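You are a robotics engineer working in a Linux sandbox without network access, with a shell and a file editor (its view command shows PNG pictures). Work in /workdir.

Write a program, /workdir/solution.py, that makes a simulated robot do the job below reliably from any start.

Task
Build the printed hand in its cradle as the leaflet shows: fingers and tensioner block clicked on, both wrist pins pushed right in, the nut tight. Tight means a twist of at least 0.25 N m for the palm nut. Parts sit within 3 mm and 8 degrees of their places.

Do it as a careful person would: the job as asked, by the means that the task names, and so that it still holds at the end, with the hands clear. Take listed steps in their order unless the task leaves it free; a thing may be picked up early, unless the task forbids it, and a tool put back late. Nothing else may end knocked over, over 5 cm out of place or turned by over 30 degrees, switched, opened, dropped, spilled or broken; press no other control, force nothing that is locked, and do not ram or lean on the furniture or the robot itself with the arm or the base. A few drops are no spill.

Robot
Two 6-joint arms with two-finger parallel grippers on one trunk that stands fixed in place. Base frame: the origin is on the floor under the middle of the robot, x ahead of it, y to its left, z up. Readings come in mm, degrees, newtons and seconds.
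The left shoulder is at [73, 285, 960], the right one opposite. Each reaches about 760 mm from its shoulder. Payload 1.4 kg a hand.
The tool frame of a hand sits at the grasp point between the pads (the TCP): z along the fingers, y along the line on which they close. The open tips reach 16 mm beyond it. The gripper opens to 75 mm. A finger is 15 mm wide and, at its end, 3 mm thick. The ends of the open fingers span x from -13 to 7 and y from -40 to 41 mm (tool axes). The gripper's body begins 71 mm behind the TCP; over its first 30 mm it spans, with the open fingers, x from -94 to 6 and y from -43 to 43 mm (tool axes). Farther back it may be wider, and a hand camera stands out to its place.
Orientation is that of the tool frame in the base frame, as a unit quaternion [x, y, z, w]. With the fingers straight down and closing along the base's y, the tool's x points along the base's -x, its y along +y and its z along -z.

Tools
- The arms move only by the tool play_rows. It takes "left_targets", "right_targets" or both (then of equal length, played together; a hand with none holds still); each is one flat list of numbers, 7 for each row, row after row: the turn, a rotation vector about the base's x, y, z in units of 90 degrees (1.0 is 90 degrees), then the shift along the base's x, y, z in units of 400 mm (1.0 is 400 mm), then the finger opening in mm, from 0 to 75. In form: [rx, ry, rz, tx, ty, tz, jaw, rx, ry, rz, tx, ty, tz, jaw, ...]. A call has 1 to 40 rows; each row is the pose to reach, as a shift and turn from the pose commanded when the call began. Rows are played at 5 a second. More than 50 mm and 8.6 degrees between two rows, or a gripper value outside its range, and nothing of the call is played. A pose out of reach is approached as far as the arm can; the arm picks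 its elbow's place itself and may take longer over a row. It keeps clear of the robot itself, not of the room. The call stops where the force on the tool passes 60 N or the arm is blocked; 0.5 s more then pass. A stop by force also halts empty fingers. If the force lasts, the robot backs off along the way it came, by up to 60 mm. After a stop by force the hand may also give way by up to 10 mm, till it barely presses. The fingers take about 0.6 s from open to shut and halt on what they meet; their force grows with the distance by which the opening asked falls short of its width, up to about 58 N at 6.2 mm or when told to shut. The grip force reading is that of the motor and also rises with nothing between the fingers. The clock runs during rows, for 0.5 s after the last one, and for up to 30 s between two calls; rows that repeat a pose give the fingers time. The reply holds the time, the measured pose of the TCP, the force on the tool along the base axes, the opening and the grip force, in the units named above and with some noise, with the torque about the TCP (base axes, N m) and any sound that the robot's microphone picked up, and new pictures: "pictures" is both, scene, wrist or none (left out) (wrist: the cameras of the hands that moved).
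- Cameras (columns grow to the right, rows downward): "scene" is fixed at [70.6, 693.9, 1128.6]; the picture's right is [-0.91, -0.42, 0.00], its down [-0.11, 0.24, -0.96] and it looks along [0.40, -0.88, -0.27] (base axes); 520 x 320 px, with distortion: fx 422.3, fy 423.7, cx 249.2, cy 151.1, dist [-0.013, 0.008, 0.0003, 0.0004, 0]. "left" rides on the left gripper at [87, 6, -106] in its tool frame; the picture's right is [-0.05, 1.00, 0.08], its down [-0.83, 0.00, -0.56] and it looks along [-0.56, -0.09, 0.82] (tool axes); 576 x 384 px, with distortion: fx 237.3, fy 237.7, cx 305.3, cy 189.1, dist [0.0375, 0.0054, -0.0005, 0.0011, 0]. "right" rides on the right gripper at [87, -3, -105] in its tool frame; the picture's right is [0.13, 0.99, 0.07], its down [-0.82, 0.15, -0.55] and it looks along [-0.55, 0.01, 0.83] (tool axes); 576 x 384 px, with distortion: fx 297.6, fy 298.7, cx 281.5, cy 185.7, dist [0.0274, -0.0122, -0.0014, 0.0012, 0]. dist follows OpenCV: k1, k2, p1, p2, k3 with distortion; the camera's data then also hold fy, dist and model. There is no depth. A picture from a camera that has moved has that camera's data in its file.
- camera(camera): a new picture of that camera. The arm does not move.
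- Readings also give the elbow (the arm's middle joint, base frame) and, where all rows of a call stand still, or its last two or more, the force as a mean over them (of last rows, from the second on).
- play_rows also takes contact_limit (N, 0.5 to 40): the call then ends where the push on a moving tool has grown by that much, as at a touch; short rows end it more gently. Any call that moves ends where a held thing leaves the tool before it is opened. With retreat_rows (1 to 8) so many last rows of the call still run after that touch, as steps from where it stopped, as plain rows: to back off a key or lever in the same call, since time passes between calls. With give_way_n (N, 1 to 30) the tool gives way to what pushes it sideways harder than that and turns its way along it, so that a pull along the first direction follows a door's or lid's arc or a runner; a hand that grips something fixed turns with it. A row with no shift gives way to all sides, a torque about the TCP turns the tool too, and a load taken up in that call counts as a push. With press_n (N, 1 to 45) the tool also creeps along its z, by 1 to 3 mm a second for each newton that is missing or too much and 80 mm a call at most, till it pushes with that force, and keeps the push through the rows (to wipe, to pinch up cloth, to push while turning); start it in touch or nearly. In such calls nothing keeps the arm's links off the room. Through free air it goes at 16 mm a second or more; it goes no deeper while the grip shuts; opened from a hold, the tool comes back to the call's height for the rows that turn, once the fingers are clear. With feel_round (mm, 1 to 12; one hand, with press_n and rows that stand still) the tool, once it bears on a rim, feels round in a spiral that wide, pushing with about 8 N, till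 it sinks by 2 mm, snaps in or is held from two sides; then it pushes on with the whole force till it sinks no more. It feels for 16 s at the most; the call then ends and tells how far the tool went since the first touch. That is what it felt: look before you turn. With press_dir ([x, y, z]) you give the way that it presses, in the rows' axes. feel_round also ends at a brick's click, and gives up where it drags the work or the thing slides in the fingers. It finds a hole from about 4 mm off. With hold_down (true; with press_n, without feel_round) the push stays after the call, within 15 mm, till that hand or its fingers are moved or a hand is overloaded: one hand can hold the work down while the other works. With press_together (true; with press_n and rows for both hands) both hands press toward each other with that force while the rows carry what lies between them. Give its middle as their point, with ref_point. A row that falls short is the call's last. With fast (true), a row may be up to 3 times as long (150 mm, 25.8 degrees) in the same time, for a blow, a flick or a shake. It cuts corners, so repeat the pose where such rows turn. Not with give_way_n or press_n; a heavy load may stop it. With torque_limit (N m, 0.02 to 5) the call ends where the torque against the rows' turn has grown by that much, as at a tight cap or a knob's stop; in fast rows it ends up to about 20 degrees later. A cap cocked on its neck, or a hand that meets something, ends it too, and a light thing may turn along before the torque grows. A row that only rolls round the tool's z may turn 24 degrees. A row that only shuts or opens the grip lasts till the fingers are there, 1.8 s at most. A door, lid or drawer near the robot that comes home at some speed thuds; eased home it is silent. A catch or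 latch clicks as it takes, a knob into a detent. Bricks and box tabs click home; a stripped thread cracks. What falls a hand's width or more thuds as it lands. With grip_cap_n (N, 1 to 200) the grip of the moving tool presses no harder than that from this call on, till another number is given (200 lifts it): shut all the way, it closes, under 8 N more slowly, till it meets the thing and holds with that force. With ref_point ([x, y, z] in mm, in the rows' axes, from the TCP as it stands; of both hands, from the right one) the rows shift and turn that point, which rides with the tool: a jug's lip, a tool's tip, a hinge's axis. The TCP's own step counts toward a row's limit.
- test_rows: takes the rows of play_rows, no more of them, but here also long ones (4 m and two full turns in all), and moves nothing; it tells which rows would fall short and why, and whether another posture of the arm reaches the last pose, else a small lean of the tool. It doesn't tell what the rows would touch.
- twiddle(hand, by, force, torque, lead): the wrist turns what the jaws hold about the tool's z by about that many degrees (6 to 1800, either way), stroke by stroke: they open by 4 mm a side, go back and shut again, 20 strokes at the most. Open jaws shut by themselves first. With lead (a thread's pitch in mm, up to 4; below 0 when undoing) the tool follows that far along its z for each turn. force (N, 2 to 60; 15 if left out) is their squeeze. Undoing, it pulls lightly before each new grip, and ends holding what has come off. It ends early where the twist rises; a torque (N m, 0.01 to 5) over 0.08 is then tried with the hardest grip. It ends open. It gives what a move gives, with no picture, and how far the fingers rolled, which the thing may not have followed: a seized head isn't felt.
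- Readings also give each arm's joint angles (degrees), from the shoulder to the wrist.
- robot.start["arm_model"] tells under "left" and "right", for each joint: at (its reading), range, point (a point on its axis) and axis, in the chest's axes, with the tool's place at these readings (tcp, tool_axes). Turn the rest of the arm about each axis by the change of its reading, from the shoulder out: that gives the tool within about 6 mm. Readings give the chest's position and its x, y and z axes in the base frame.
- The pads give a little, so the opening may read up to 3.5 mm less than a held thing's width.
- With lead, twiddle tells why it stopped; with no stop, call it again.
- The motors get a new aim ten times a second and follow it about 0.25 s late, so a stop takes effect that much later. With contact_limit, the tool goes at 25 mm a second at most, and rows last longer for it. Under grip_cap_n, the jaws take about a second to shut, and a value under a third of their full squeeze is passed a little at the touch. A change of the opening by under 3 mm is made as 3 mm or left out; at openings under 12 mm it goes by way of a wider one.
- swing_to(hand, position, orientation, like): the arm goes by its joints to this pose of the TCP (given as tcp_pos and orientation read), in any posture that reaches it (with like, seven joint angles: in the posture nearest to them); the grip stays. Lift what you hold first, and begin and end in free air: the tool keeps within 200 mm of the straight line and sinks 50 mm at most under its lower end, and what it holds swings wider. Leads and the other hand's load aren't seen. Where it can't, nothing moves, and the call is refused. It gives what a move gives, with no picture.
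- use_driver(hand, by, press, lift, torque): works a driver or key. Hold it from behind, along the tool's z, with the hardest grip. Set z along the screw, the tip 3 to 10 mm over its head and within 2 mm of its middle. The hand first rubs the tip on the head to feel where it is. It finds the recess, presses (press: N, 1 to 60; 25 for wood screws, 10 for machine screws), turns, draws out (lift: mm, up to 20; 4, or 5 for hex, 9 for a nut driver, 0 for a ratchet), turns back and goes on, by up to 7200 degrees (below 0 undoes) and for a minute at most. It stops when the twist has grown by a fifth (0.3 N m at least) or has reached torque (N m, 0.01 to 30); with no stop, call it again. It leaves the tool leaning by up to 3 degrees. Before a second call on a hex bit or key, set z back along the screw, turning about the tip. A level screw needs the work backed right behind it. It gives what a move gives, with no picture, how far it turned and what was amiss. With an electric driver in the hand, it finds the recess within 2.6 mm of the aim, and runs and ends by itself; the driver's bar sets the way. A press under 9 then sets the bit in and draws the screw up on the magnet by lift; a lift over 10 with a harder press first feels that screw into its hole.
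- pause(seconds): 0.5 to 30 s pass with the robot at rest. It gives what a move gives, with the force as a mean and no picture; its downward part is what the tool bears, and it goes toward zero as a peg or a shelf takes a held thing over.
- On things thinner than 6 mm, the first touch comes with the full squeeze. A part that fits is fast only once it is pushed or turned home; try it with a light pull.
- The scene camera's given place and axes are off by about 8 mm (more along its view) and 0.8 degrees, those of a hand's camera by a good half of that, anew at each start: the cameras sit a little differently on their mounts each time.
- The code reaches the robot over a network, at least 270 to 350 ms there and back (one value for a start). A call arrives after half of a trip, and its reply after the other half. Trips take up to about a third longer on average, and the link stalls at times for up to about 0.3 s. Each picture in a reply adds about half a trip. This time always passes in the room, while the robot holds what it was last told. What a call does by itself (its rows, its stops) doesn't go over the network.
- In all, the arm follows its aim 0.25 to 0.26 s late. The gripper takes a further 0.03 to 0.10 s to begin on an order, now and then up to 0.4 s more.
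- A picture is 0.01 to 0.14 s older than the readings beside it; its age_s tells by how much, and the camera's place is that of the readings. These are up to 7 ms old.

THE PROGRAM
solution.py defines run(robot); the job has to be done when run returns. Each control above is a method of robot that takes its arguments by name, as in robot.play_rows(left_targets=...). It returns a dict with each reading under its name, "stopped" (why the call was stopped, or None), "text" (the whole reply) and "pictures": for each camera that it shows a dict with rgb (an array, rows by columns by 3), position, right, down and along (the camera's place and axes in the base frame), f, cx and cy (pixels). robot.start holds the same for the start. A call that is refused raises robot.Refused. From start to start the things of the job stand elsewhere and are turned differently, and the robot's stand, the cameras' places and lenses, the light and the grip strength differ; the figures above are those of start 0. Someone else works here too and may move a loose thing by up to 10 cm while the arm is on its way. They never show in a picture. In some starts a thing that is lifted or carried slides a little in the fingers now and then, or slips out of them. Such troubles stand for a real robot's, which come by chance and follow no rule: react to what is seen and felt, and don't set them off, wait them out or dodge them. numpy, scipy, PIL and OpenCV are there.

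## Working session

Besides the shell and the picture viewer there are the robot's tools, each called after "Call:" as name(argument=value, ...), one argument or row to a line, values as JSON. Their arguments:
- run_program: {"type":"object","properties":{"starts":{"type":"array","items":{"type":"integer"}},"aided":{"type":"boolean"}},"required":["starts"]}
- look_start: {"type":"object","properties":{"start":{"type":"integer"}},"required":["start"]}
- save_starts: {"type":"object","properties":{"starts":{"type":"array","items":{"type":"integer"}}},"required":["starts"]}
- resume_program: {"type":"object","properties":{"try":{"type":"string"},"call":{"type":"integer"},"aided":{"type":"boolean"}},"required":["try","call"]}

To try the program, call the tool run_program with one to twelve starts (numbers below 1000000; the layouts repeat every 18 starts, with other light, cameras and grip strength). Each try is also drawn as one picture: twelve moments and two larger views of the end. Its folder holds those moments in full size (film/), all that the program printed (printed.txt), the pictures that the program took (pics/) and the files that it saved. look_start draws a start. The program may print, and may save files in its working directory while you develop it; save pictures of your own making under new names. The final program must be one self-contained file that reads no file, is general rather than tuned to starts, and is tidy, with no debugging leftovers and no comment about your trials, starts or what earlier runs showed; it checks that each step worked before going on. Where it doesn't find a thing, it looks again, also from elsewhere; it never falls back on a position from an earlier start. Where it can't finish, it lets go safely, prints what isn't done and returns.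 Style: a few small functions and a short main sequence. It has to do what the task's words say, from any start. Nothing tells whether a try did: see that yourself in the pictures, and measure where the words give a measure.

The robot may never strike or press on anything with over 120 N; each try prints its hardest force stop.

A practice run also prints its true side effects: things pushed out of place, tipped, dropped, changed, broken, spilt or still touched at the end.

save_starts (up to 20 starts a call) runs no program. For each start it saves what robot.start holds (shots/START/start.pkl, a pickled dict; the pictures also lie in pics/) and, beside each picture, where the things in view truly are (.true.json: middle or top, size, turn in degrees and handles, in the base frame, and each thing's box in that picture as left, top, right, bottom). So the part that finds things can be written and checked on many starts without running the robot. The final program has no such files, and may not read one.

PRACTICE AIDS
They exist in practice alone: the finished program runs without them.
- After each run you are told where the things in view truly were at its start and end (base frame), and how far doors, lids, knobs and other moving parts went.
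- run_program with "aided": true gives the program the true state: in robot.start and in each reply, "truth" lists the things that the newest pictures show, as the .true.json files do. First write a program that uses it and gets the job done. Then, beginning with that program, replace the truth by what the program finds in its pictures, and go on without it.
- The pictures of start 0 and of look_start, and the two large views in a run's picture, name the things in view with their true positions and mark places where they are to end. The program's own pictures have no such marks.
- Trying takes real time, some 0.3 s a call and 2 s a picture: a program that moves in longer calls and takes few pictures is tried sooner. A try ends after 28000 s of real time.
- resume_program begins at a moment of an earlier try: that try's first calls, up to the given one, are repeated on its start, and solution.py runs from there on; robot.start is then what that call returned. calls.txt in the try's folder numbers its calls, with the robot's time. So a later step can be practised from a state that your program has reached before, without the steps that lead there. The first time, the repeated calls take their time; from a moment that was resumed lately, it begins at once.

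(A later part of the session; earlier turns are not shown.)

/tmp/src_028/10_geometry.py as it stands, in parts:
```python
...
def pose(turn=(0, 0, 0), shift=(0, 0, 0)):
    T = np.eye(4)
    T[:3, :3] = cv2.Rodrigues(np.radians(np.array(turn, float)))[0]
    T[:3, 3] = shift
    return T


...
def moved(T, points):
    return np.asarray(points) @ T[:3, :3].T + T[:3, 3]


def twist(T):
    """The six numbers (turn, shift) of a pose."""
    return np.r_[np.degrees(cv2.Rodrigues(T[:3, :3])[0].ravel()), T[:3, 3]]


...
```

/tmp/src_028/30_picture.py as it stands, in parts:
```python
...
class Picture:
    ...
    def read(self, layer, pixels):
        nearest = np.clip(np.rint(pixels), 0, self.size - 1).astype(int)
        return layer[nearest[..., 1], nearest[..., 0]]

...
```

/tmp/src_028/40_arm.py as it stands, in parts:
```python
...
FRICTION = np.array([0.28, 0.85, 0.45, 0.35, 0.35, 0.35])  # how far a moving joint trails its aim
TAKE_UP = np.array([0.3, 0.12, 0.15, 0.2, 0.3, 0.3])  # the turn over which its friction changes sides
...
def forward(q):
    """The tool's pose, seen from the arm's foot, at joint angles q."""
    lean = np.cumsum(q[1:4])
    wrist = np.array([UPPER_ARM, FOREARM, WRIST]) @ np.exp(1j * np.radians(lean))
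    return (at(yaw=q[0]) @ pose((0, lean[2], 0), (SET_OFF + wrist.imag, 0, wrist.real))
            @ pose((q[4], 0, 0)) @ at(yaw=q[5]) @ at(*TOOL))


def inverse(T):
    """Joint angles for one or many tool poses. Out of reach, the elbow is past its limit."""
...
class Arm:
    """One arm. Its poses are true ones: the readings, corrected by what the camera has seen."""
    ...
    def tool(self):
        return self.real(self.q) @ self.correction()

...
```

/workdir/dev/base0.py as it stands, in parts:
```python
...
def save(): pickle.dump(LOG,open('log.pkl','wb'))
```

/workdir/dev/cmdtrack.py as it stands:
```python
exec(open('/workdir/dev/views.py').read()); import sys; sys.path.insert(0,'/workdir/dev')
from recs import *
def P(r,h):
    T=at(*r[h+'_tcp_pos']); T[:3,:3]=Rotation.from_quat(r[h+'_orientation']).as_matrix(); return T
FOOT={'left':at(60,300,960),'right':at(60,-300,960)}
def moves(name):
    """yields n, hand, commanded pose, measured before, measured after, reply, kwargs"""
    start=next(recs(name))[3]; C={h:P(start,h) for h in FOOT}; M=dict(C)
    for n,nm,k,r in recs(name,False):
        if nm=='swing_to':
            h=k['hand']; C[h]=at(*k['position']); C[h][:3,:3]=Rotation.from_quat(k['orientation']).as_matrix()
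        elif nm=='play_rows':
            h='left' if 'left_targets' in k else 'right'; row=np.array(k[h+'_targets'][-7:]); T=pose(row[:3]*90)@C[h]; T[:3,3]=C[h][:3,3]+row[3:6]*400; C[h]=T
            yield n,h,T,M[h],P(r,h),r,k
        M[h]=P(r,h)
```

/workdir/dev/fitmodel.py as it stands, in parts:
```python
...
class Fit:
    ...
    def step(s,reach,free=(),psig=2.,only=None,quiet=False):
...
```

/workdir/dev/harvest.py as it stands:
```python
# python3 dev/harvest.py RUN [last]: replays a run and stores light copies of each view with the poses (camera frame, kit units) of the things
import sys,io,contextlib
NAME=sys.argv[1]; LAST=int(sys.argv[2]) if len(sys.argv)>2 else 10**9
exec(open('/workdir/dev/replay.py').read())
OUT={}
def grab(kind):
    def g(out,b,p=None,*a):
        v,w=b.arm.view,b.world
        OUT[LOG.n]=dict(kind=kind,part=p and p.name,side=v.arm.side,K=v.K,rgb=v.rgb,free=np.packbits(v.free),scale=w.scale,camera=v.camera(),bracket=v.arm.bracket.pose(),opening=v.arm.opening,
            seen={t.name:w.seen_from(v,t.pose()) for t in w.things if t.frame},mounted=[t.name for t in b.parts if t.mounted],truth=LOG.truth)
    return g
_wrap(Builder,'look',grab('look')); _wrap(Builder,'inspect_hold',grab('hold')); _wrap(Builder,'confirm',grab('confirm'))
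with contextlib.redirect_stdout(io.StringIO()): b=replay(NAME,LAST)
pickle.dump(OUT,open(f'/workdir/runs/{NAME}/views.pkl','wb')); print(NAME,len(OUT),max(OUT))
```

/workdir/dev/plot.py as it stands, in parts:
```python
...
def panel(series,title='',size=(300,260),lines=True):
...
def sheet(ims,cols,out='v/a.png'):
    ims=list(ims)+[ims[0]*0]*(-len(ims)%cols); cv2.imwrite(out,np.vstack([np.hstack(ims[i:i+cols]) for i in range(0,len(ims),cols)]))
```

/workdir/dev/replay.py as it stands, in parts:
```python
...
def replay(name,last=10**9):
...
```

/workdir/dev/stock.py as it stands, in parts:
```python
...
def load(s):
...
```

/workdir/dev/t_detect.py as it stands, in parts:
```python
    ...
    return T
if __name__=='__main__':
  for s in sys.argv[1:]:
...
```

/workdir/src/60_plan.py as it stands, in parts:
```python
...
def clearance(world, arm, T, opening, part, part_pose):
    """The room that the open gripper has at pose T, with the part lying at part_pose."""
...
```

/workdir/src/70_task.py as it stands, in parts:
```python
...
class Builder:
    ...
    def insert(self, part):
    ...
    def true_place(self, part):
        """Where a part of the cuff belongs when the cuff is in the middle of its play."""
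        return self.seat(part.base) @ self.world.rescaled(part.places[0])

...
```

```bash
cd /workdir && cat dev/jt.py dev/recs.py; python3 dev/jt.py 028_start66 353 388 | cut -c1-200
```

```text
# python3 dev/jt.py RUN a b : per move: measured joints, aim - measured, force
exec(open('/workdir/dev/cmdtrack.py').read())
name,a,b=sys.argv[1],int(sys.argv[2]),int(sys.argv[3])
f=lambda v,p=1:'['+' '.join('%.*f'%(p,x) for x in v)+']'
for n,h,C,M0,M1,r,k in moves(name):
    if n>b: break
    if n>=a:
        qa,q=inverse(inv(FOOT[h])@C),inverse(inv(FOOT[h])@M1)
        print(n,h[0],len(k[h+'_targets'])//7,'q',f(q),'aim-q',f(qa-q),'p',f(M1[:3,3]),'F',f(r[h+'_ft_force'],0),'w%.0f'%r[h+'_opening'],r.get('heard',''),(r['stopped'] or '')[:30])
import pickle,zlib,re,sys,numpy as np
def recs(name,pics=None):
    f=open(f'/workdir/runs/{name}/log.pkl','rb'); n=-1
    while True:
        try: z=pickle.load(f)
        except EOFError: return
        n+=1
        if pics is None or pics==(len(z)>20000): yield (n,*pickle.loads(zlib.decompress(z)))
def text(name): return open(f'/workdir/runs/{name}/log.txt').read()
def scale_of(name): return float(re.search(r'scale (\S+)',text(name))[1])
353 r 1 q [40.8 60.9 44.0 81.6 6.9 -61.3] aim-q [0.2 0.9 -0.8 0.5 0.3 0.3] p [436.1 -52.4 792.9] F [-3 -4 1] w17  
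354 r 1 q [40.9 63.1 40.6 83.6 7.0 -61.3] aim-q [0.1 1.0 -1.2 0.8 0.3 -0.4] p [437.9 -49.8 789.8] F [-6 -6 0] w17  
356 r 1 q [40.5 61.8 43.6 82.4 7.3 -63.1] aim-q [-0.3 -1.3 0.3 -0.1 0.4 -0.2] p [437.0 -56.5 789.1] F [4 5 -1] w17  
357 r 1 q [40.5 60.6 44.6 82.0 7.2 -62.7] aim-q [-0.2 -0.4 -0.6 0.2 0.5 0.3] p [436.7 -57.0 794.0] F [-5 -3 -1] w17  
358 r 1 q [40.6 61.3 43.3 82.7 7.6 -62.4] aim-q [-0.2 1.1 -0.5 0.3 0.2 0.1] p [438.0 -55.5 794.3] F [-4 -3 0] w17  
359 r 1 q [40.6 61.6 43.4 82.6 7.6 -62.6] aim-q [-0.3 0.6 0.7 -0.4 -0.3 -0.1] p [437.3 -56.2 791.3] F [1 0 2] w17  
360 r 1 q [40.4 61.4 45.0 82.0 6.9 -62.8] aim-q [-0.1 -1.0 0.2 -0.2 -0.0 0.1] p [433.0 -59.7 786.2] F [3 4 -1] w17  
361 r 1 q [40.6 60.6 44.6 81.9 7.2 -62.3] aim-q [-0.1 -0.4 -1.3 0.6 0.3 -0.0] p [436.1 -55.9 793.7] F [0 1 -1] w17  
362 r 1 q [40.6 61.4 43.4 83.0 7.5 -62.6] aim-q [-0.2 0.9 -0.5 0.0 0.1 -0.2] p [436.4 -57.1 793.4] F [-6 -5 0] w17  
363 r 1 q [40.5 61.6 43.8 82.3 7.2 -62.6] aim-q [-0.1 -0.5 0.3 -0.4 0.0 -0.2] p [436.5 -57.4 789.4] F [3 2 0] w17  
364 r 1 q [40.7 60.1 43.7 82.2 7.4 -62.6] aim-q [-0.2 -0.9 0.4 -0.3 -0.0 -0.2] p [439.6 -53.1 801.0] F [4 3 -1] w17  
365 r 1 q [40.6 60.9 44.5 82.0 7.4 -62.6] aim-q [-0.2 1.1 -0.1 -0.1 -0.2 -0.2] p [436.1 -57.4 792.0] F [-5 -4 1] w17  
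366 r 1 q [40.1 60.9 44.4 82.0 7.2 -63.1] aim-q [-0.3 -0.9 1.0 -0.6 -0.1 -0.2] p [438.5 -59.6 792.3] F [3 3 -2] w17  
367 r 1 q [39.7 60.0 46.7 80.4 7.2 -63.4] aim-q [-0.3 -1.0 0.6 0.0 -0.0 -0.2] p [438.3 -63.6 789.6] F [5 5 -2] w17  
368 r 1 q [39.6 59.1 48.3 79.0 7.1 -63.7] aim-q [-0.5 -0.9 0.4 0.7 0.1 -0.3] p [438.4 -64.0 789.9] F [4 4 -0] w17  
369 r 1 q [39.0 58.0 50.1 78.3 7.1 -64.5] aim-q [-0.3 -1.0 0.6 1.1 0.2 0.1] p [438.7 -70.5 790.8] F [0 2 -2] w17  
370 r 1 q [38.7 58.1 50.8 77.4 7.2 -64.7] aim-q [-0.3 -0.1 0.5 1.2 0.1 0.2] p [439.8 -73.4 787.5] F [1 1 -1] w17  
371 r 4 q [38.6 58.0 50.9 77.5 7.2 -64.7] aim-q [-0.1 -0.6 1.0 1.2 0.2 0.4] p [439.9 -73.7 787.8] F [5 5 -1] w17  
373 r 4 q [40.3 59.3 47.9 79.1 7.1 -63.3] aim-q [0.2 0.6 -0.2 0.6 -0.2 0.5] p [436.2 -59.3 789.6] F [3 2 -0] w17  
375 r 1 q [40.8 60.3 45.2 81.6 7.3 -61.8] aim-q [0.1 0.7 -0.5 0.1 -0.0 0.3] p [434.0 -55.4 793.8] F [-3 -5 1] w17  
376 r 1 q [40.8 62.0 42.1 82.3 7.3 -61.8] aim-q [0.1 0.5 0.1 -0.3 0.0 0.2] p [440.1 -50.7 792.0] F [3 2 0] w17  
378 r 1 q [40.4 59.7 47.0 79.3 7.5 -62.2] aim-q [-0.3 -1.0 0.1 -0.2 0.2 -0.4] p [438.0 -57.6 790.3] F [6 5 -2] w17  
379 r 1 q [40.3 59.4 46.0 80.5 7.5 -62.2] aim-q [-0.2 0.6 -0.2 -0.3 0.2 -0.5] p [439.1 -57.6 796.7] F [-3 -3 -0] w17  
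380 r 1 q [40.4 61.4 46.5 79.7 7.6 -62.5] aim-q [-0.1 0.7 0.2 -0.4 0.1 -0.2] p [434.9 -60.9 779.9] F [-2 -1 0] w17  
381 r 2 q [40.3 60.5 45.6 80.3 7.5 -62.5] aim-q [-0.0 -1.6 0.4 -0.3 0.1 0.2] p [439.1 -57.6 790.2] F [-2 -3 -1] w17  
382 r 1 q [40.4 59.5 46.5 79.6 7.5 -62.1] aim-q [-0.0 -1.0 0.7 -0.3 0.1 0.1] p [439.3 -56.6 794.1] F [4 4 -1] w17  
383 r 1 q [40.5 59.9 45.9 80.4 7.6 -62.2] aim-q [-0.1 0.5 0.4 -0.3 -0.1 -0.1] p [438.0 -57.3 793.7] F [-3 -3 1] w17  
384 r 1 q [40.3 60.0 46.1 80.1 7.5 -62.1] aim-q [-0.1 0.2 1.2 -0.8 -0.2 -0.3] p [438.5 -57.6 791.8] F [-0 -2 0] w17  
385 r 1 q [40.1 60.0 47.4 79.5 7.5 -62.9] aim-q [-0.3 -2.0 1.4 -0.9 -0.1 -0.4] p [436.9 -62.0 787.4] F [5 4 -2] w17  
386 r 1 q [39.8 58.7 48.3 78.8 7.5 -63.2] aim-q [-0.5 -1.4 0.9 -0.2 -0.2 -0.5] p [439.6 -63.0 792.8] F [4 5 -1] w17  
387 r 1 q [39.5 57.8 50.1 77.1 7.3 -63.7] aim-q [-0.7 -1.3 0.9 0.6 0.1 -0.4] p [440.4 -64.0 791.4] F [3 5 -2] w17  
388 r 4 q [38.9 57.6 50.5 77.9 7.3 -63.9] aim-q [-1.2 0.8 0.2 3.5 3.4 0.3] p [439.8 -71.1 792.9] F [-1 3 0] w17  
```

```bash
cd /workdir && cat dev/cmdtrack.py dev/plot.py; cat > dev/movedata.py <<'E'
exec(open('/workdir/dev/cmdtrack.py').read())
import os
out={}
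for name in sorted(os.listdir('/workdir/runs')):
    if name[:3] not in sys.argv[1:]: continue
    for n,h,C,M0,M1,r,k in moves(name):
        I=inv(FOOT[h])
        out.setdefault((name,h),[]).append(np.r_[n,len(k[h+'_targets'])//7,'grip_cap_n' in k,r[h+'_opening'],inverse(I@M0),inverse(I@C),inverse(I@M1),r[h+'_ft_force']])
pickle.dump({k:np.array(v) for k,v in out.items()},open('/tmp/moves.p','wb'))
E
time python3 dev/movedata.py 022 026 027 028
```

```text
exec(open('/workdir/dev/views.py').read()); import sys; sys.path.insert(0,'/workdir/dev')
from recs import *
def P(r,h):
    T=at(*r[h+'_tcp_pos']); T[:3,:3]=Rotation.from_quat(r[h+'_orientation']).as_matrix(); return T
FOOT={'left':at(60,300,960),'right':at(60,-300,960)}
def moves(name):
    """yields n, hand, commanded pose, measured before, measured after, reply, kwargs"""
    start=next(recs(name))[3]; C={h:P(start,h) for h in FOOT}; M=dict(C)
    for n,nm,k,r in recs(name,False):
        if nm=='swing_to':
            h=k['hand']; C[h]=at(*k['position']); C[h][:3,:3]=Rotation.from_quat(k['orientation']).as_matrix()
        elif nm=='play_rows':
            h='left' if 'left_targets' in k else 'right'; row=np.array(k[h+'_targets'][-7:]); T=pose(row[:3]*90)@C[h]; T[:3,3]=C[h][:3,3]+row[3:6]*400; C[h]=T
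            yield n,h,T,M[h],P(r,h),r,k
        M[h]=P(r,h)
import numpy as np,cv2
COL=[(255,0,0),(0,150,0),(0,0,255),(200,150,0),(200,0,200),(0,150,200),(0,0,0)]
def panel(series,title='',size=(300,260),lines=True):
    im=np.full((size[1],size[0],3),255,np.uint8); X=np.concatenate([s[0] for s in series]);Y=np.concatenate([s[1] for s in series])
    x0,x1,y0,y1=X.min(),X.max()+1e-9,Y.min(),Y.max()+1e-9
    f=lambda x,y:np.c_[30+(np.array(x)-x0)/(x1-x0)*(size[0]-40),size[1]-20-(np.array(y)-y0)/(y1-y0)*(size[1]-40)].astype(np.int32)
    cv2.polylines(im,[f([x0,x1],[0,0]),f([0,0],[y0,y1])],False,(200,200,200))
    for i,(x,y) in enumerate(series):
        if lines: cv2.polylines(im,[f(x,y)],False,COL[i%7],1,cv2.LINE_AA)
        for p in f(x,y): cv2.circle(im,tuple(p.tolist()),1,COL[i%7],-1)
    for t,p in ((title,(60,12)),('%.3g'%y1,(0,24)),('%.3g'%y0,(0,size[1]-20)),('%.3g'%x0,(25,size[1]-4)),('%.3g'%x1,(size[0]-40,size[1]-4))): cv2.putText(im,t,p,0,.4,(0,0,0))
    return im
def sheet(ims,cols,out='v/a.png'):
    ims=list(ims)+[ims[0]*0]*(-len(ims)%cols); cv2.imwrite(out,np.vstack([np.hstack(ims[i:i+cols]) for i in range(0,len(ims),cols)]))
real	0m8.884s
user	0m5.497s
sys	0m1.532s
```

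```bash
cd /workdir && cat > /tmp/m1.py <<'E'
import pickle,sys; sys.path.insert(0,'/workdir/dev')
from plot import *
np.set_printoptions(precision=2,suppress=True,linewidth=200)
D=pickle.load(open('/tmp/moves.p','rb'))
ims=[]
for key in ('028_start66','028_start58','022_start51'):
    A=D[key,'right']; q0,aim,q1=A[:,4:10],A[:,10:16],A[:,16:22]
    ok=(A[:,1]==1)&(abs(aim-q1).max(1)<2.2)&(abs(aim-q1)[:,3:].max(1)<1.0)
    for j in (0,1,2,3):
        d=np.clip((q1-q0)[ok,j],-2.5,2.5); ims.append(panel([(d,(aim-q1)[ok,j])],f'{key} j{j}',lines=False))
sheet(ims,4)
for (name,h),A in D.items():
    if len(A)<200 or name[:3] not in('022','028'): continue
    q0,aim,q1=A[:,4:10],A[:,10:16],A[:,16:22]; e=aim-q1; d=q1-q0
    ok=(A[:,1]<3)&(abs(e).max(1)<2.2)&(abs(e)[:,3:].max(1)<1.0)
    up=np.array([np.median(e[ok&(d[:,j]>.5),j]) for j in range(6)]); dn=np.array([np.median(e[ok&(d[:,j]<-.5),j]) for j in range(6)])
    sd=np.array([np.std(e[ok&(d[:,j]>.5),j]) for j in range(1,4)])
    print(name,h[0],ok.sum(),(up-dn)/2,(up+dn)/2,sd)
E
python3 /tmp/m1.py 2>/dev/null
```

```text
022_start36 r 627 [0.29 0.84 0.29 0.18 0.22 0.28] [ 0.02 -0.09 -0.04  0.01 -0.01 -0.04] [0.27 0.44 0.35]
022_start37 r 567 [0.22 0.77 0.29 0.23 0.26 0.2 ] [ 0.09 -0.05  0.09 -0.13  0.1  -0.  ] [0.35 0.38 0.33]
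022_start38 r 790 [0.27 0.64 0.27 0.16 0.3  0.19] [-0.01 -0.09 -0.03 -0.01 -0.04 -0.04] [0.28 0.3  0.24]
022_start39 r 629 [0.16 0.69 0.25 0.11 0.37 0.25] [ 0.01  0.03 -0.1  -0.04 -0.03 -0.01] [0.32 0.3  0.32]
022_start40 r 644 [0.19 0.76 0.24 0.19 0.31 0.18] [ 0.11 -0.11 -0.02 -0.03 -0.03  0.06] [0.35 0.36 0.3 ]
022_start42 r 661 [0.25 0.82 0.24 0.12 0.22 0.24] [ 0.04 -0.02 -0.1  -0.01  0.02  0.03] [0.27 0.4  0.34]
022_start43 l 516 [0.06 0.77 0.25 0.13 0.16 0.17] [-0.08 -0.16  0.02 -0.05  0.    0.02] [0.39 0.44 0.36]
022_start45 r 624 [0.2  0.8  0.26 0.17 0.27 0.16] [ 0.1  -0.13  0.08 -0.09  0.03  0.09] [0.32 0.36 0.35]
022_start47 r 207 [0.12 0.84 0.32 0.18 0.17 0.25] [ 0.03 -0.13  0.14 -0.1   0.06 -0.06] [0.28 0.42 0.32]
022_start47 l 381 [0.04 0.86 0.19 0.07 0.19 0.18] [-0.09 -0.08 -0.07 -0.08 -0.09 -0.03] [0.32 0.6  0.4 ]
022_start48 r 507 [0.19 0.82 0.23 0.12 0.27 0.27] [-0.03 -0.05 -0.17 -0.02 -0.02 -0.04] [0.37 0.47 0.32]
022_start50 l 469 [0.2  0.81 0.23 0.09 0.25 0.26] [ 0.02 -0.07 -0.01 -0.07  0.03 -0.01] [0.36 0.35 0.29]
022_start51 r 518 [0.23 0.66 0.25 0.19 0.32 0.22] [-0.   -0.1  -0.04 -0.04  0.01  0.02] [0.29 0.31 0.26]
028_start55 r 80 [0.2  0.71 0.21 0.13 0.2  0.25] [-0.02 -0.05 -0.03  0.01  0.07 -0.06] [0.39 0.32 0.24]
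028_start58 r 164 [0.22 0.63 0.23 0.16 0.28 0.17] [ 0.03 -0.07 -0.14  0.06 -0.01  0.02] [0.32 0.38 0.32]
028_start66 r 163 [0.21 0.83 0.24 0.1  0.1  0.25] [-0.03 -0.12 -0.1  -0.06  0.06  0.03] [0.31 0.43 0.32]
028_start66 l 16 [ nan 0.91 0.26 0.23  nan  nan] [  nan -0.31  0.06 -0.1    nan   nan] [0.19 0.27 0.39]
028_start67 r 71 [0.31 0.56 0.37 0.23 0.28 0.15] [ 0.11 -0.23 -0.15 -0.12 -0.18  0.03] [0.26 0.25 0.31]
028_start71 r 108 [0.23 0.65 0.22 0.17 0.19 0.14] [-0.03 -0.16  0.1  -0.14 -0.   -0.11] [0.44 0.45 0.45]
028_start74 r 114 [0.26 0.59 0.35 0.18 0.32 0.34] [-0.01 -0.13 -0.07  0.13 -0.09 -0.01] [0.14 0.2  0.2 ]
028_start84 r 86 [0.23 0.81 0.27 0.24 0.2  0.19] [ 0.05 -0.12  0.05 -0.13  0.14  0.14] [0.23 0.37 0.35]
```

View /workdir/v/a.png

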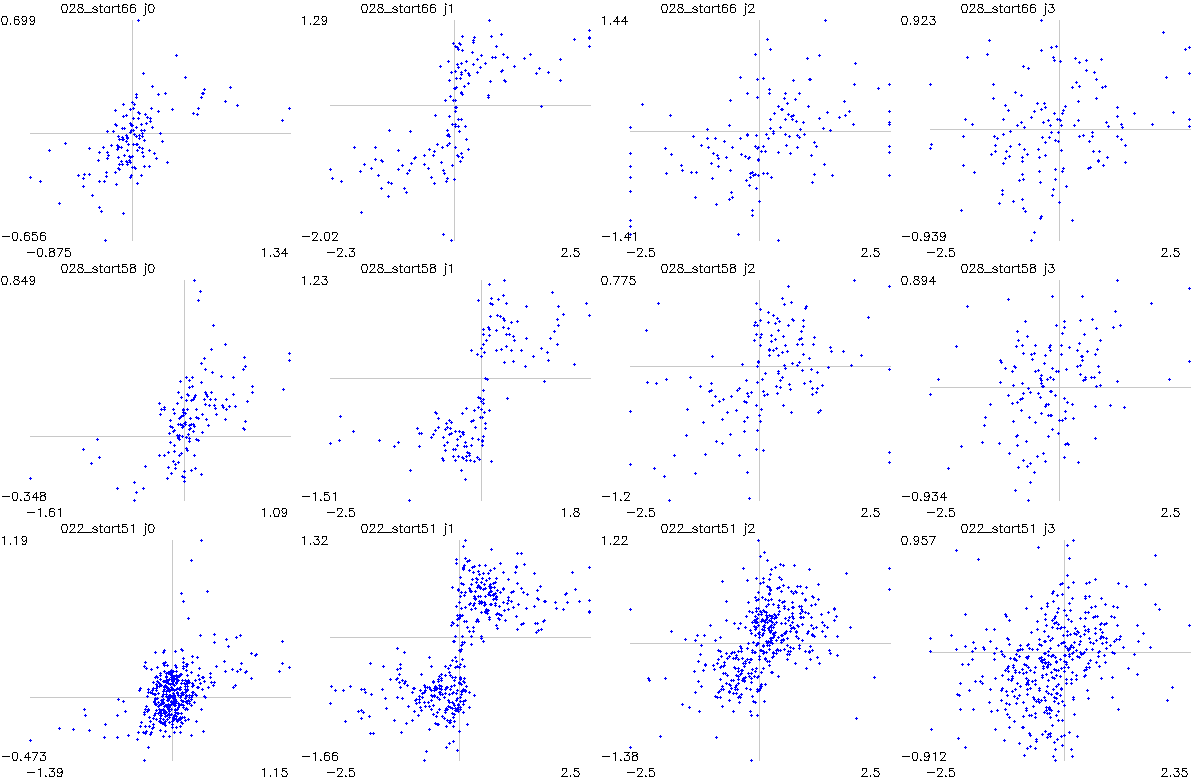

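```bash
cd /workdir && cat > /tmp/m2.py <<'E'
exec(open('/workdir/dev/views.py').read())
import pickle,sys
np.set_printoptions(precision=2,suppress=True,linewidth=200)
D=pickle.load(open('/tmp/moves.p','rb')); D={k:v for k,v in D.items() if len(v)>150}
K=list(D); N=max(map(len,D.values())); S=len(K)
A=np.zeros((S,N,25)); valid=np.zeros((S,N),bool)
for i,k in enumerate(K): A[i,:len(D[k])]=D[k]; valid[i,:len(D[k])]=1
q0,aim,q1=A[...,4:10],A[...,10:16],A[...,16:22]
try: J=np.load('/tmp/J.npy'); assert J.shape[:2]==(S,N)
except Exception:
    J=np.zeros((S,N,3,6))
    for i,n in zip(*np.nonzero(valid)):
        p=forward(q1[i,n])[:3,3]; J[i,n]=np.transpose([(forward(q1[i,n]+.01*e)[:3,3]-p)*100 for e in np.eye(6)])
    np.save('/tmp/J.npy',J)
e=aim-q1; step=norm(np.einsum('snij,snj->sni',J,q1-q0),axis=2); rows=A[...,1]; grip=A[...,2]>0
# presses: 4+ rows over a short way; the two calls before one are likely in touch
press=valid&~grip&(rows>=4)&(step<30)
touch=press|np.roll(press,-1,1)|np.roll(press,-2,1)|np.roll(press,-3,1)|(abs(e).max(2)>2.6)|(abs(e[...,4:]).max(2)>1.0)
free=valid&~grip&~touch
small=free&(step<14)&np.roll(free,1,1)
lean=np.sin(np.radians(np.cumsum(q1[...,1:4],-1))); load=np.zeros((S,N,6)); load[...,1]=0.62*lean[...,0]+0.38*lean[...,1]-0.75; load[...,2]=lean[...,1]-0.85
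def sim(F,U,gain,L=0,b0=0,gf=0,big=None,decay=1,gbig=None):
    drag=np.zeros((S,6)); bias=np.zeros((S,6)); out=np.zeros((S,N,6)); Fs=np.zeros((S,6))
    for n in range(N):
        f=F+Fs+L*load[:,n]; want=aim[:,n]-q0[:,n]-bias-b0-drag; sg=np.sign(want); c=np.maximum(f-sg*drag,0); d=np.maximum(abs(want)-c,0)
        for _ in range(5): x=np.exp(-d/U); d=d-(d+c*(1-x)-abs(want))/(1+c*x/U)
        out[:,n]=q1[:,n]-(q0[:,n]+sg*d)
        t=q1[:,n]-q0[:,n]; drag=drag+(np.sign(t)*f-drag)*(1-np.exp(-abs(t)/U))
        s=(e[:,n]-drag-bias-b0)*free[:,n,None]
        g=gain if big is None else np.where(abs(s)>1,big,gain)
        if gbig is not None: g=np.where(step[:,n,None]>60,gbig,g)
        bias=np.clip(bias*decay+g*s,-2,2); Fs+=gf*np.clip(s,-.6,.6)*drag/f
    return np.einsum('snij,snj->sni',J,out),out
def rep(t,r):
    r=r[0]; d=norm(r,axis=2); st=small&(q1[...,2]<55)
    print(t,small.sum(),'xyz rms',np.sqrt((np.clip(r[small],-6,6)**2).mean(0)),'pct',np.percentile(d[small],[50,90,99]),'stretched',st.sum(),np.percentile(d[st],[50,90,99]))
if __name__=='__main__':
    rep('now',sim(FRICTION,TAKE_UP,.6,big=1))
    for g in (.6,.3,.15,0): rep(f'g{g}',sim(FRICTION,TAKE_UP,g))
    F=np.array([.22,.76,.26,.16,.25,.22])
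    for g in (.3,.15,0): rep(f'F g{g}',sim(F,TAKE_UP,g))
    rep('L',sim(F,TAKE_UP,.15,L=np.array([0,.7,.2,0,0,0])))
    rep('L gf',sim(F,TAKE_UP,.15,L=np.array([0,.7,.2,0,0,0]),gf=.03))
E
time python3 /tmp/m2.py
```

```text
now 6855 xyz rms [1.65 0.92 2.2 ] pct [1.97 4.72 9.21] stretched 2266 [2.3  5.94 9.76]
g0.6 6855 xyz rms [1.54 0.87 2.08] pct [1.9  4.38 7.81] stretched 2266 [2.14 5.17 8.38]
g0.3 6855 xyz rms [1.46 0.84 1.92] pct [1.77 4.   7.71] stretched 2266 [2.01 4.8  8.3 ]
g0.15 6855 xyz rms [1.45 0.84 1.83] pct [1.7  3.8  7.82] stretched 2266 [1.99 4.72 8.25]
g0 6855 xyz rms [1.61 0.89 1.93] pct [1.88 4.11 8.76] stretched 2266 [2.14 4.85 8.83]
F g0.3 6855 xyz rms [1.53 0.87 2.01] pct [1.83 4.23 8.27] stretched 2266 [2.15 5.01 8.69]
F g0.15 6855 xyz rms [1.54 0.89 1.93] pct [1.79 4.04 8.48] stretched 2266 [2.11 4.97 8.79]
F g0 6855 xyz rms [1.72 0.96 1.98] pct [1.97 4.35 9.86] stretched 2266 [2.26 5.04 9.75]
L 6855 xyz rms [1.53 0.89 1.84] pct [1.74 3.91 8.35] stretched 2266 [2.01 4.56 8.33]
L gf 6855 xyz rms [1.58 0.97 1.97] pct [1.86 4.19 8.54] stretched 2266 [2.2  4.94 9.04]
real	0m9.630s
user	0m9.733s
sys	0m0.076s
```

```bash
cd /workdir && cat > /tmp/m3.py <<'E'
__name__='x'; exec(open('/tmp/m2.py').read())
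from scipy.optimize import least_squares
def un(p): return dict(F=p[:6],U=np.exp(p[6:12]),gain=p[12],L=np.array([0,p[13],p[14],0,0,0]),b0=np.array([0,p[15],p[16],p[17],0,0]),gbig=p[18],decay=p[19])
p=np.r_[FRICTION,np.log(TAKE_UP),.15,.7,.2,-.1,0,0,.15,.98]
f=lambda p:(lambda r:np.r_[r[0][small].ravel(),r[1][small][:,3:].ravel()*2])(sim(**un(p)))
r=least_squares(f,p,loss='soft_l1',f_scale=2,max_nfev=6,diff_step=None)
print(un(r.x)); R=sim(**un(r.x)); rep('fit',R)
res=R[1]; m=small&np.roll(small,1,1)
print('joint sd',res[small].std(0)); print(np.corrcoef(res[small].T)); print('auto',[round(np.corrcoef(res[m][:,j],np.roll(res,1,1)[m][:,j])[0,1],2) for j in range(6)])
g=valid&grip&np.roll(grip,1,1); print('still',g.sum(),(q1-q0)[g].std(0),np.percentile(step[g],[50,90]))
for lo,hi in((13,35),(35,45),(45,55),(55,70),(70,90),(90,160)):
    m=small&(q1[...,2]>lo)&(q1[...,2]<hi); print(lo,m.sum(),np.percentile(norm(R[0][m],axis=1),[50,90]),1.48*np.median(abs(res[m]),0))
pickle.dump(r.x,open('/tmp/fitp.p','wb'))
E
time python3 /tmp/m3.py
```

```text
{'F': array([0.26, 0.84, 0.41, 0.33, 0.33, 0.24]), 'U': array([0.19, 0.08, 0.16, 0.51, 0.14, 0.12]), 'gain': np.float64(0.21175072921919857), 'L': array([0.  , 0.73, 0.19, 0.  , 0.  , 0.  ]), 'b0': array([ 0.  , -0.19, -0.01, -0.01,  0.  ,  0.  ]), 'gbig': np.float64(0.005785149445795439), 'decay': np.float64(0.8427576911826907)}
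fit 6855 xyz rms [1.33 0.76 1.59] pct [1.45 3.34 7.51] stretched 2266 [1.76 4.07 7.58]
joint sd [0.08 0.23 0.34 0.33 0.11 0.13]
[[ 1.   -0.02 -0.    0.    0.36  0.32]
 [-0.02  1.   -0.41  0.33 -0.01 -0.02]
 [-0.   -0.41  1.   -0.65 -0.03  0.  ]
 [ 0.    0.33 -0.65  1.   -0.02 -0.02]
 [ 0.36 -0.01 -0.03 -0.02  1.    0.23]
 [ 0.32 -0.02  0.   -0.02  0.23  1.  ]]
auto [np.float64(-0.0), np.float64(0.12), np.float64(-0.04), np.float64(0.1), np.float64(0.02), np.float64(0.0)]
still 501 [0.05 0.07 0.11 0.17 0.07 0.07] [0.2 1. ]
13 361 [2.19 4.8 ] [0.07 0.31 0.61 0.44 0.12 0.11]
35 739 [1.82 4.04] [0.07 0.21 0.46 0.37 0.1  0.11]
45 1166 [1.63 3.84] [0.07 0.18 0.36 0.34 0.1  0.12]
55 818 [1.56 3.28] [0.07 0.19 0.34 0.3  0.1  0.11]
70 1668 [1.36 3.09] [0.08 0.17 0.25 0.27 0.1  0.12]
90 2103 [1.23 2.52] [0.09 0.18 0.21 0.23 0.1  0.13]
real	0m17.489s
user	0m18.381s
sys	0m0.076s
```

```bash
cd /workdir && python3 dev/jt.py 028_start75 293 305 | cut -c1-170; python3 dev/pics.py 028_start75 294 296 -c 2; grep -h "GAUGE first\|TAP tens" runs/028_start7[14]/log.txt runs/027_start61/log.txt | cut -c1-100 | grep -B1 -A1 TAP
```

```text
293 r 10 q [-9.1 24.0 101.7 57.4 -0.8 -8.9] aim-q [-0.2 0.4 0.5 -0.2 0.4 0.1] p [332.0 -347.9 816.6] F [-2 -1 2] w75  
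295 r 18 q [-14.5 20.6 99.0 76.6 7.9 76.0] aim-q [-0.1 0.2 0.4 0.0 0.3 0.1] p [310.5 -344.5 850.7] F [1 0 2] w14  
297 r 4 q [-14.5 24.6 102.1 70.7 7.9 76.0] aim-q [0.1 2.9 1.3 -3.2 0.4 0.2] p [305.5 -343.4 819.1] F [0 0 13] w15  
298 r 1 q [-14.3 24.9 101.8 71.0 8.0 76.0] aim-q [0.1 3.2 1.5 -5.1 0.3 0.3] p [305.9 -343.1 818.9] F [-1 -1 17] w15  
299 r 1 q [-14.3 24.9 101.8 71.0 8.0 76.0] aim-q [0.1 3.5 2.5 -5.2 0.3 0.4] p [305.7 -342.6 818.9] F [3 -2 19] w15  
300 r 1 q [-14.3 24.9 101.8 71.0 8.0 76.0] aim-q [0.0 3.5 2.6 -5.2 0.3 0.5] p [305.6 -342.7 818.8] F [4 -2 18] w15  
301 r 1 q [-14.3 24.9 101.9 71.0 8.0 76.1] aim-q [0.0 3.5 2.6 -5.2 0.4 0.4] p [305.5 -342.6 818.8] F [4 -3 20] w15  
302 r 1 q [-14.3 24.9 101.9 71.0 8.0 76.1] aim-q [0.0 3.5 2.6 -5.2 0.4 0.4] p [305.3 -342.9 818.8] F [4 -2 20] w15  
303 r 1 q [-14.3 24.9 101.9 71.0 8.0 76.1] aim-q [0.1 3.5 2.6 -5.2 0.4 0.4] p [305.3 -342.9 818.8] F [4 -2 20] w15  
304 r 1 q [-14.3 24.9 101.9 71.0 8.0 76.1] aim-q [0.1 3.5 2.6 -5.2 0.5 0.4] p [305.3 -342.8 818.8] F [4 -2 20] w15  
305 r 1 q [-14.3 24.9 101.9 71.0 8.0 76.0] aim-q [0.1 3.5 2.6 -5.2 0.5 0.6] p [305.3 -342.6 818.8] F [4 -2 19] w15  
2 (384, 1152, 3)
  #345 GAUGE first wrist pin -0.2 e=0.32 cuff [0.2 0.2 0.1 -0.8 0.4 0.2] | true [0.9 0.5 -0.9] -18 9
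  #357 TAP tensioner block
  #359 GAUGE first wrist pin 0.0 e=0.29 cuff [0.2 0.2 0.1 -0.4 0.5 0.1] | true [0.6 1.0 -0.7] -18 96
--
  #303 GAUGE first wrist pin 0.8 e=0.44 cuff [-0.1 -0.2 0.3 1.4 -0.5 0.2] | true [1.1 -0.5 0.0] -18 
  #315 TAP tensioner block
  #317 GAUGE first wrist pin 2.5 e=0.53 cuff [0.1 -0.1 0.3 -0.6 -0.5 0.1] | true [-0.7 1.2 0.2] -34 
--
  #325 GAUGE first wrist pin 1.5 e=0.40 cuff [-0.6 -0.2 -0.1 1.5 -0.0 0.2] | true [0.3 -0.9 -0.1] 15
  #337 TAP tensioner block
  #339 GAUGE first wrist pin 4.5 e=0.34 cuff [-0.1 -0.1 -0.3 -0.3 0.1 0.1] | true [-2.3 1.2 0.5] 142
```

View /workdir/v/a.png

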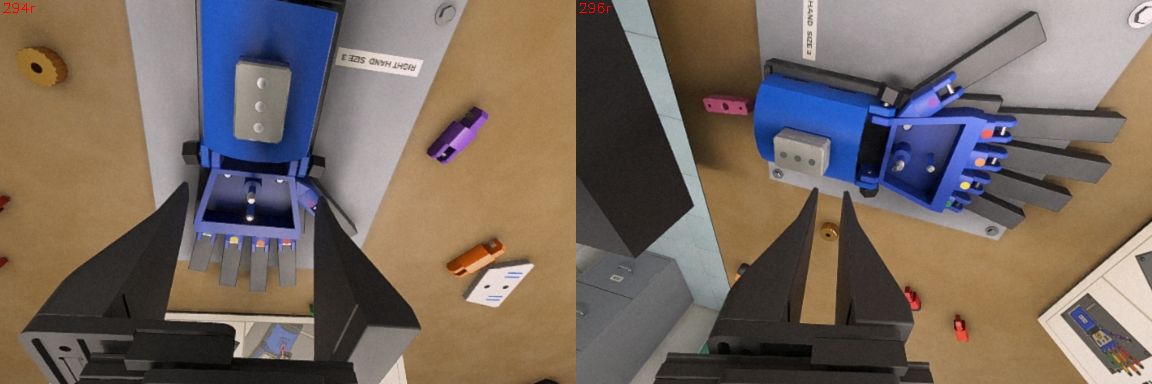

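```bash
cd /workdir && python3 dev/jt.py 028_start74 303 315 | cut -c1-170; grep STOCK runs/028_start7[45]/log.txt | cut -c1-100;  python3 dev/jt.py 028_start75 284 291 | cut -c1-170
```

```text
304 r 18 q [-14.8 18.6 95.9 80.7 7.9 80.7] aim-q [-0.2 -0.6 0.2 -0.3 0.1 0.0] p [319.2 -347.5 871.4] F [4 -1 -0] w14  
306 r 4 q [-15.0 23.6 102.2 70.6 8.0 80.9] aim-q [0.0 0.9 -0.0 -0.1 0.2 0.4] p [311.0 -346.8 821.9] F [-1 -1 2] w14  
307 r 1 q [-14.8 23.5 100.5 71.4 8.0 80.9] aim-q [0.3 -0.2 -0.4 0.2 0.2 0.5] p [318.8 -347.9 826.8] F [0 0 -1] w14  
308 r 1 q [-14.8 23.5 101.1 71.1 8.0 81.0] aim-q [0.3 -0.7 0.2 0.1 0.2 0.5] p [316.7 -347.0 825.2] F [3 -1 -1] w14  
310 r 3 q [-14.8 23.5 101.1 71.1 8.0 81.0] aim-q [0.3 -0.6 0.1 0.1 0.2 0.5] p [316.6 -347.2 825.2] F [2 -1 -1] w25  
311 r 3 q [-14.8 23.5 101.1 71.1 8.0 81.0] aim-q [0.3 -0.7 0.2 0.1 0.2 0.6] p [316.6 -347.3 825.2] F [2 0 -2] w28  
312 r 3 q [-14.8 23.5 101.1 71.1 8.0 81.0] aim-q [0.3 -0.7 0.2 0.1 0.2 0.5] p [316.6 -347.3 825.2] F [3 -0 -1] w32  
313 r 3 q [-14.8 23.5 101.1 71.1 8.0 81.0] aim-q [0.3 -0.7 0.2 0.1 0.2 0.5] p [316.6 -347.3 825.2] F [2 -1 -1] w35  
314 r 3 q [-14.8 23.5 101.1 71.1 8.0 81.0] aim-q [0.3 -0.7 0.2 0.1 0.2 0.5] p [316.6 -347.3 825.2] F [2 -1 -1] w14  
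315 r 5 q [-14.8 17.5 95.5 82.0 8.0 81.1] aim-q [0.3 -0.8 -0.5 0.4 0.2 0.3] p [318.1 -347.5 878.5] F [-1 -0 -1] w14  
runs/028_start74/log.txt:STOCK scale 0.873 level 749.3 [342 -349 766 -4 0] [550 -402 749 -0 0] 0.49 
runs/028_start75/log.txt:STOCK scale 0.874 level 734.5 [344 -352 752 -4 0] [557 -381 734 -2 0] 0.50 
284 r 1 q [-13.0 -7.5 141.9 23.4 -4.6 -12.6] aim-q [-0.1 0.9 0.2 -0.3 -0.1 0.3] p [271.9 -345.0 806.1] F [-2 -0 5] w23  
285 r 1 q [-13.0 -7.1 142.1 22.7 -4.6 -12.5] aim-q [-0.1 1.4 0.5 -1.1 -0.1 0.1] p [272.6 -345.1 804.8] F [-3 -1 12] w23 snap 
286 r 4 q [-13.4 -7.1 142.1 22.8 -5.0 -12.7] aim-q [0.2 0.8 1.2 0.3 0.3 0.2] p [272.1 -345.6 804.9] F [2 -1 7] w23  
288 r 4 q [-13.3 -7.1 142.0 22.9 -4.9 -12.6] aim-q [-0.4 0.7 0.1 -0.2 -0.5 -0.2] p [272.4 -345.5 805.1] F [-3 2 4] w23  
289 r 3 q [-13.5 -7.1 142.2 22.6 -5.2 -12.6] aim-q [-0.3 0.7 -0.0 0.1 -0.3 -0.2] p [272.2 -345.1 804.5] F [0 1 2] w30  
290 r 5 q [-13.4 -16.2 134.7 39.1 -5.2 -12.6] aim-q [-0.3 -0.8 -0.5 0.7 -0.5 0.1] p [275.0 -345.5 854.4] F [0 -0 -2] w30  
291 r 3 q [-13.4 -16.7 134.8 39.1 -5.3 -12.5] aim-q [-0.3 -0.3 -0.6 0.6 -0.4 0.0] p [275.3 -345.3 855.6] F [0 0 -2] w75  
```

```bash
cd /workdir && cat dev/replay.py; grep -n "def jaw_solids" -A14 src/20_shapes.py
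```

```text
# offline replay of a logged run with the current solution.py (dev build). b=replay('008_start18', 38) stops before call 39.
import sys,pickle,json,zlib
exec(compile(open('/workdir/solution.py').read(),'solution.py','exec'))
class Stop(BaseException): pass
def records(name):
    f=open(f'/workdir/runs/{name}/log.pkl','rb')
    while True:
        try: yield pickle.loads(zlib.decompress(pickle.load(f)))
        except EOFError: return
class Replay:
    replay=1
    class Refused(Exception): pass
    def __init__(s,name,last): s.it=records(name); s.start=next(s.it)[2]; s.n=0; s.last=last
    nxt=None; prev=None
    def peek(s):
        if s.nxt is None:
            try: s.nxt=next(s.it)
            except StopIteration: raise Stop()
        return s.nxt
    def take(s):
        out=s.peek(); s.nxt=None; s.n+=1; LOG.n=s.n-1
        if s.n>s.last: raise Stop()
        if out[0]!='camera': s.prev=out[2]
        return out[2]
    def __getattr__(s,name):
        def call(**kw):
            if name=='camera':
                while s.peek()[0]!='camera': B.arm.note(s.take())
                return s.take()
            nm,k,r=s.peek()
            if 'grip_cap_n' in kw:
                while nm=='play_rows' and 'grip_cap_n' not in k: B.arm.note(s.take()); nm,k,r=s.peek()
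            if nm==name and ('grip_cap_n' in k)==('grip_cap_n' in kw): return s.take()
            LOG.n=s.n-1
            return {**(s.prev or s.start),'stopped':None}
        return call
_init=Builder.__init__
def _init2(b,r): globals()['B']=b; _init(b,r)
Builder.__init__=_init2
_plan0=plan
def replay(name,last=10**9):
    import re
    R={int(m[0]):list(map(float,m[1].split())) for m in re.findall(r'#(\d+) t=\d+ PLAN.*relay \[(.*)\]',open(f'/workdir/runs/{name}/log.txt').read())}
    def plan2(*a):
        g,relay=_plan0(*a); r=R.get(LOG.n)
        if relay is not None and r and norm(relay[:2,3]-r[:2])>3: relay=at(*r[:2],0,r[3]-yaw_of(relay))@at(*-relay[:2,3])@relay
        return g,relay
    globals()['plan']=plan2
    try: run(Replay(name,last))
    except Stop: pass
    return B
def overlay(w,view,things=None,k=2,crop=None,poses=None):
    im=cv2.resize(view.rgb.astype(np.uint8),None,fx=k,fy=k,interpolation=cv2.INTER_CUBIC)
    for t in things or w.things:
        if t.frame:
            seen=w.seen_from(view,t.pose()); idx,_=w.open_edges(view,t,seen)
            for u,v in (view.pixels(moved(seen,t.shape.points[idx]))+.5)*k-.5: im[min(int(round(v)),im.shape[0]-1),min(int(round(u)),im.shape[1]-1)]=(0,255,255)
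    return im if crop is None else im[crop[1]*k:crop[3]*k,crop[0]*k:crop[2]*k]
def show(ims,cols=2,out='/workdir/v/a.png'):
    ims=list(ims); h=max(i.shape[0] for i in ims); w=max(i.shape[1] for i in ims)
    S=np.zeros((h*((len(ims)+cols-1)//cols),w*min(cols,len(ims)),3),np.uint8)
    for i,im in enumerate(ims): S[i//cols*h:i//cols*h+im.shape[0],i%cols*w:i%cols*w+im.shape[1]]=im
    cv2.imwrite(out,S[...,::-1])
104:def jaw_solids(side, opening):
105-    """The two fingers of a gripper, in its tool frame."""
106-    sign = 1 if side == 'left' else -1
107-    tip = [(14.2, -6.4, 0, 2.7), (-12.4, -30.2, 1, 7.45)]
108-    solids = [box(-45, 5.7, sign * (opening / 2 - 35.1), sign * (opening / 2 + 3), -69.1, -64.3)]
109-    for way, root in ((sign, [(-49.5, -61.9, 3, 23), (-69.1, -94, 3, 23)]),
110-                      (-sign, [(-54.5, -65.7, 3, 25.1), (-62.5, -80, 3, 25.1)])):
111-        rings = [box(back, 5.7, way * (opening / 2 + inner), way * (opening / 2 + outer), z, z)
112-                 for z, back, inner, outer in tip + root]
113-        solids += [np.vstack(pair) for pair in zip(rings, rings[1:])]
114-    return [(corners, 'own') for corners in solids]
115-
116-
```

```bash
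cd /workdir && cat > /tmp/r1.py <<'E'
exec(open('/workdir/dev/replay.py').read())
import io
_s=Arm.settle
def s2(arm,T,w):
    globals()['TGT']=T; return _s(arm,T,w)
Arm.settle=s2
o=sys.stdout; sys.stdout=io.StringIO()
b=replay('028_start75',298); sys.stdout=o
w=b.world; blk=b.parts[-1]; I=inv(b.true_place(blk))
for nm,T in (('target',TGT),('tool',b.arm.tool())):
    print(nm,T[:3,3],moved(I@T,[(-6.4,9.7,14.2),(5.7,9.7,14.2),(-6.4,-9.7,14.2),(5.7,-9.7,14.2)]).round(1).tolist())
print(twist(I@blk.pose()),w.estimate.x[b.arm.offsets],w.estimate.x[b.arm.foot.own],w.scale)
print(clearance(w,b.arm,TGT,14,blk,blk.pose()),clearance(w,b.arm,b.arm.tool(),14,blk,blk.pose()))
E
time python3 /tmp/r1.py
```

```text
target [ 317.5 -350.2  809.3] [[47.2, -6.4, 4.6], [46.9, 5.7, 3.4], [28.4, -6.4, 9.3], [28.1, 5.7, 8.1]]
tool [ 310.  -348.4  816. ] [[39.1, -5.0, 11.1], [38.7, 7.1, 9.9], [20.4, -5.0, 16.4], [20.1, 7.0, 15.2]]
[-0.4  0.5 -0.   1.7  0.1  0.4] [ 0.2  0.   0.2 -2.4  0.6  3.9] [ 0.  -0.8  0.  -9.4 -3.1 -0.3] 0.876156090375841
3.892795131087208 0.5440314351108636
real	0m56.261s
user	0m56.604s
sys	0m0.312s
```

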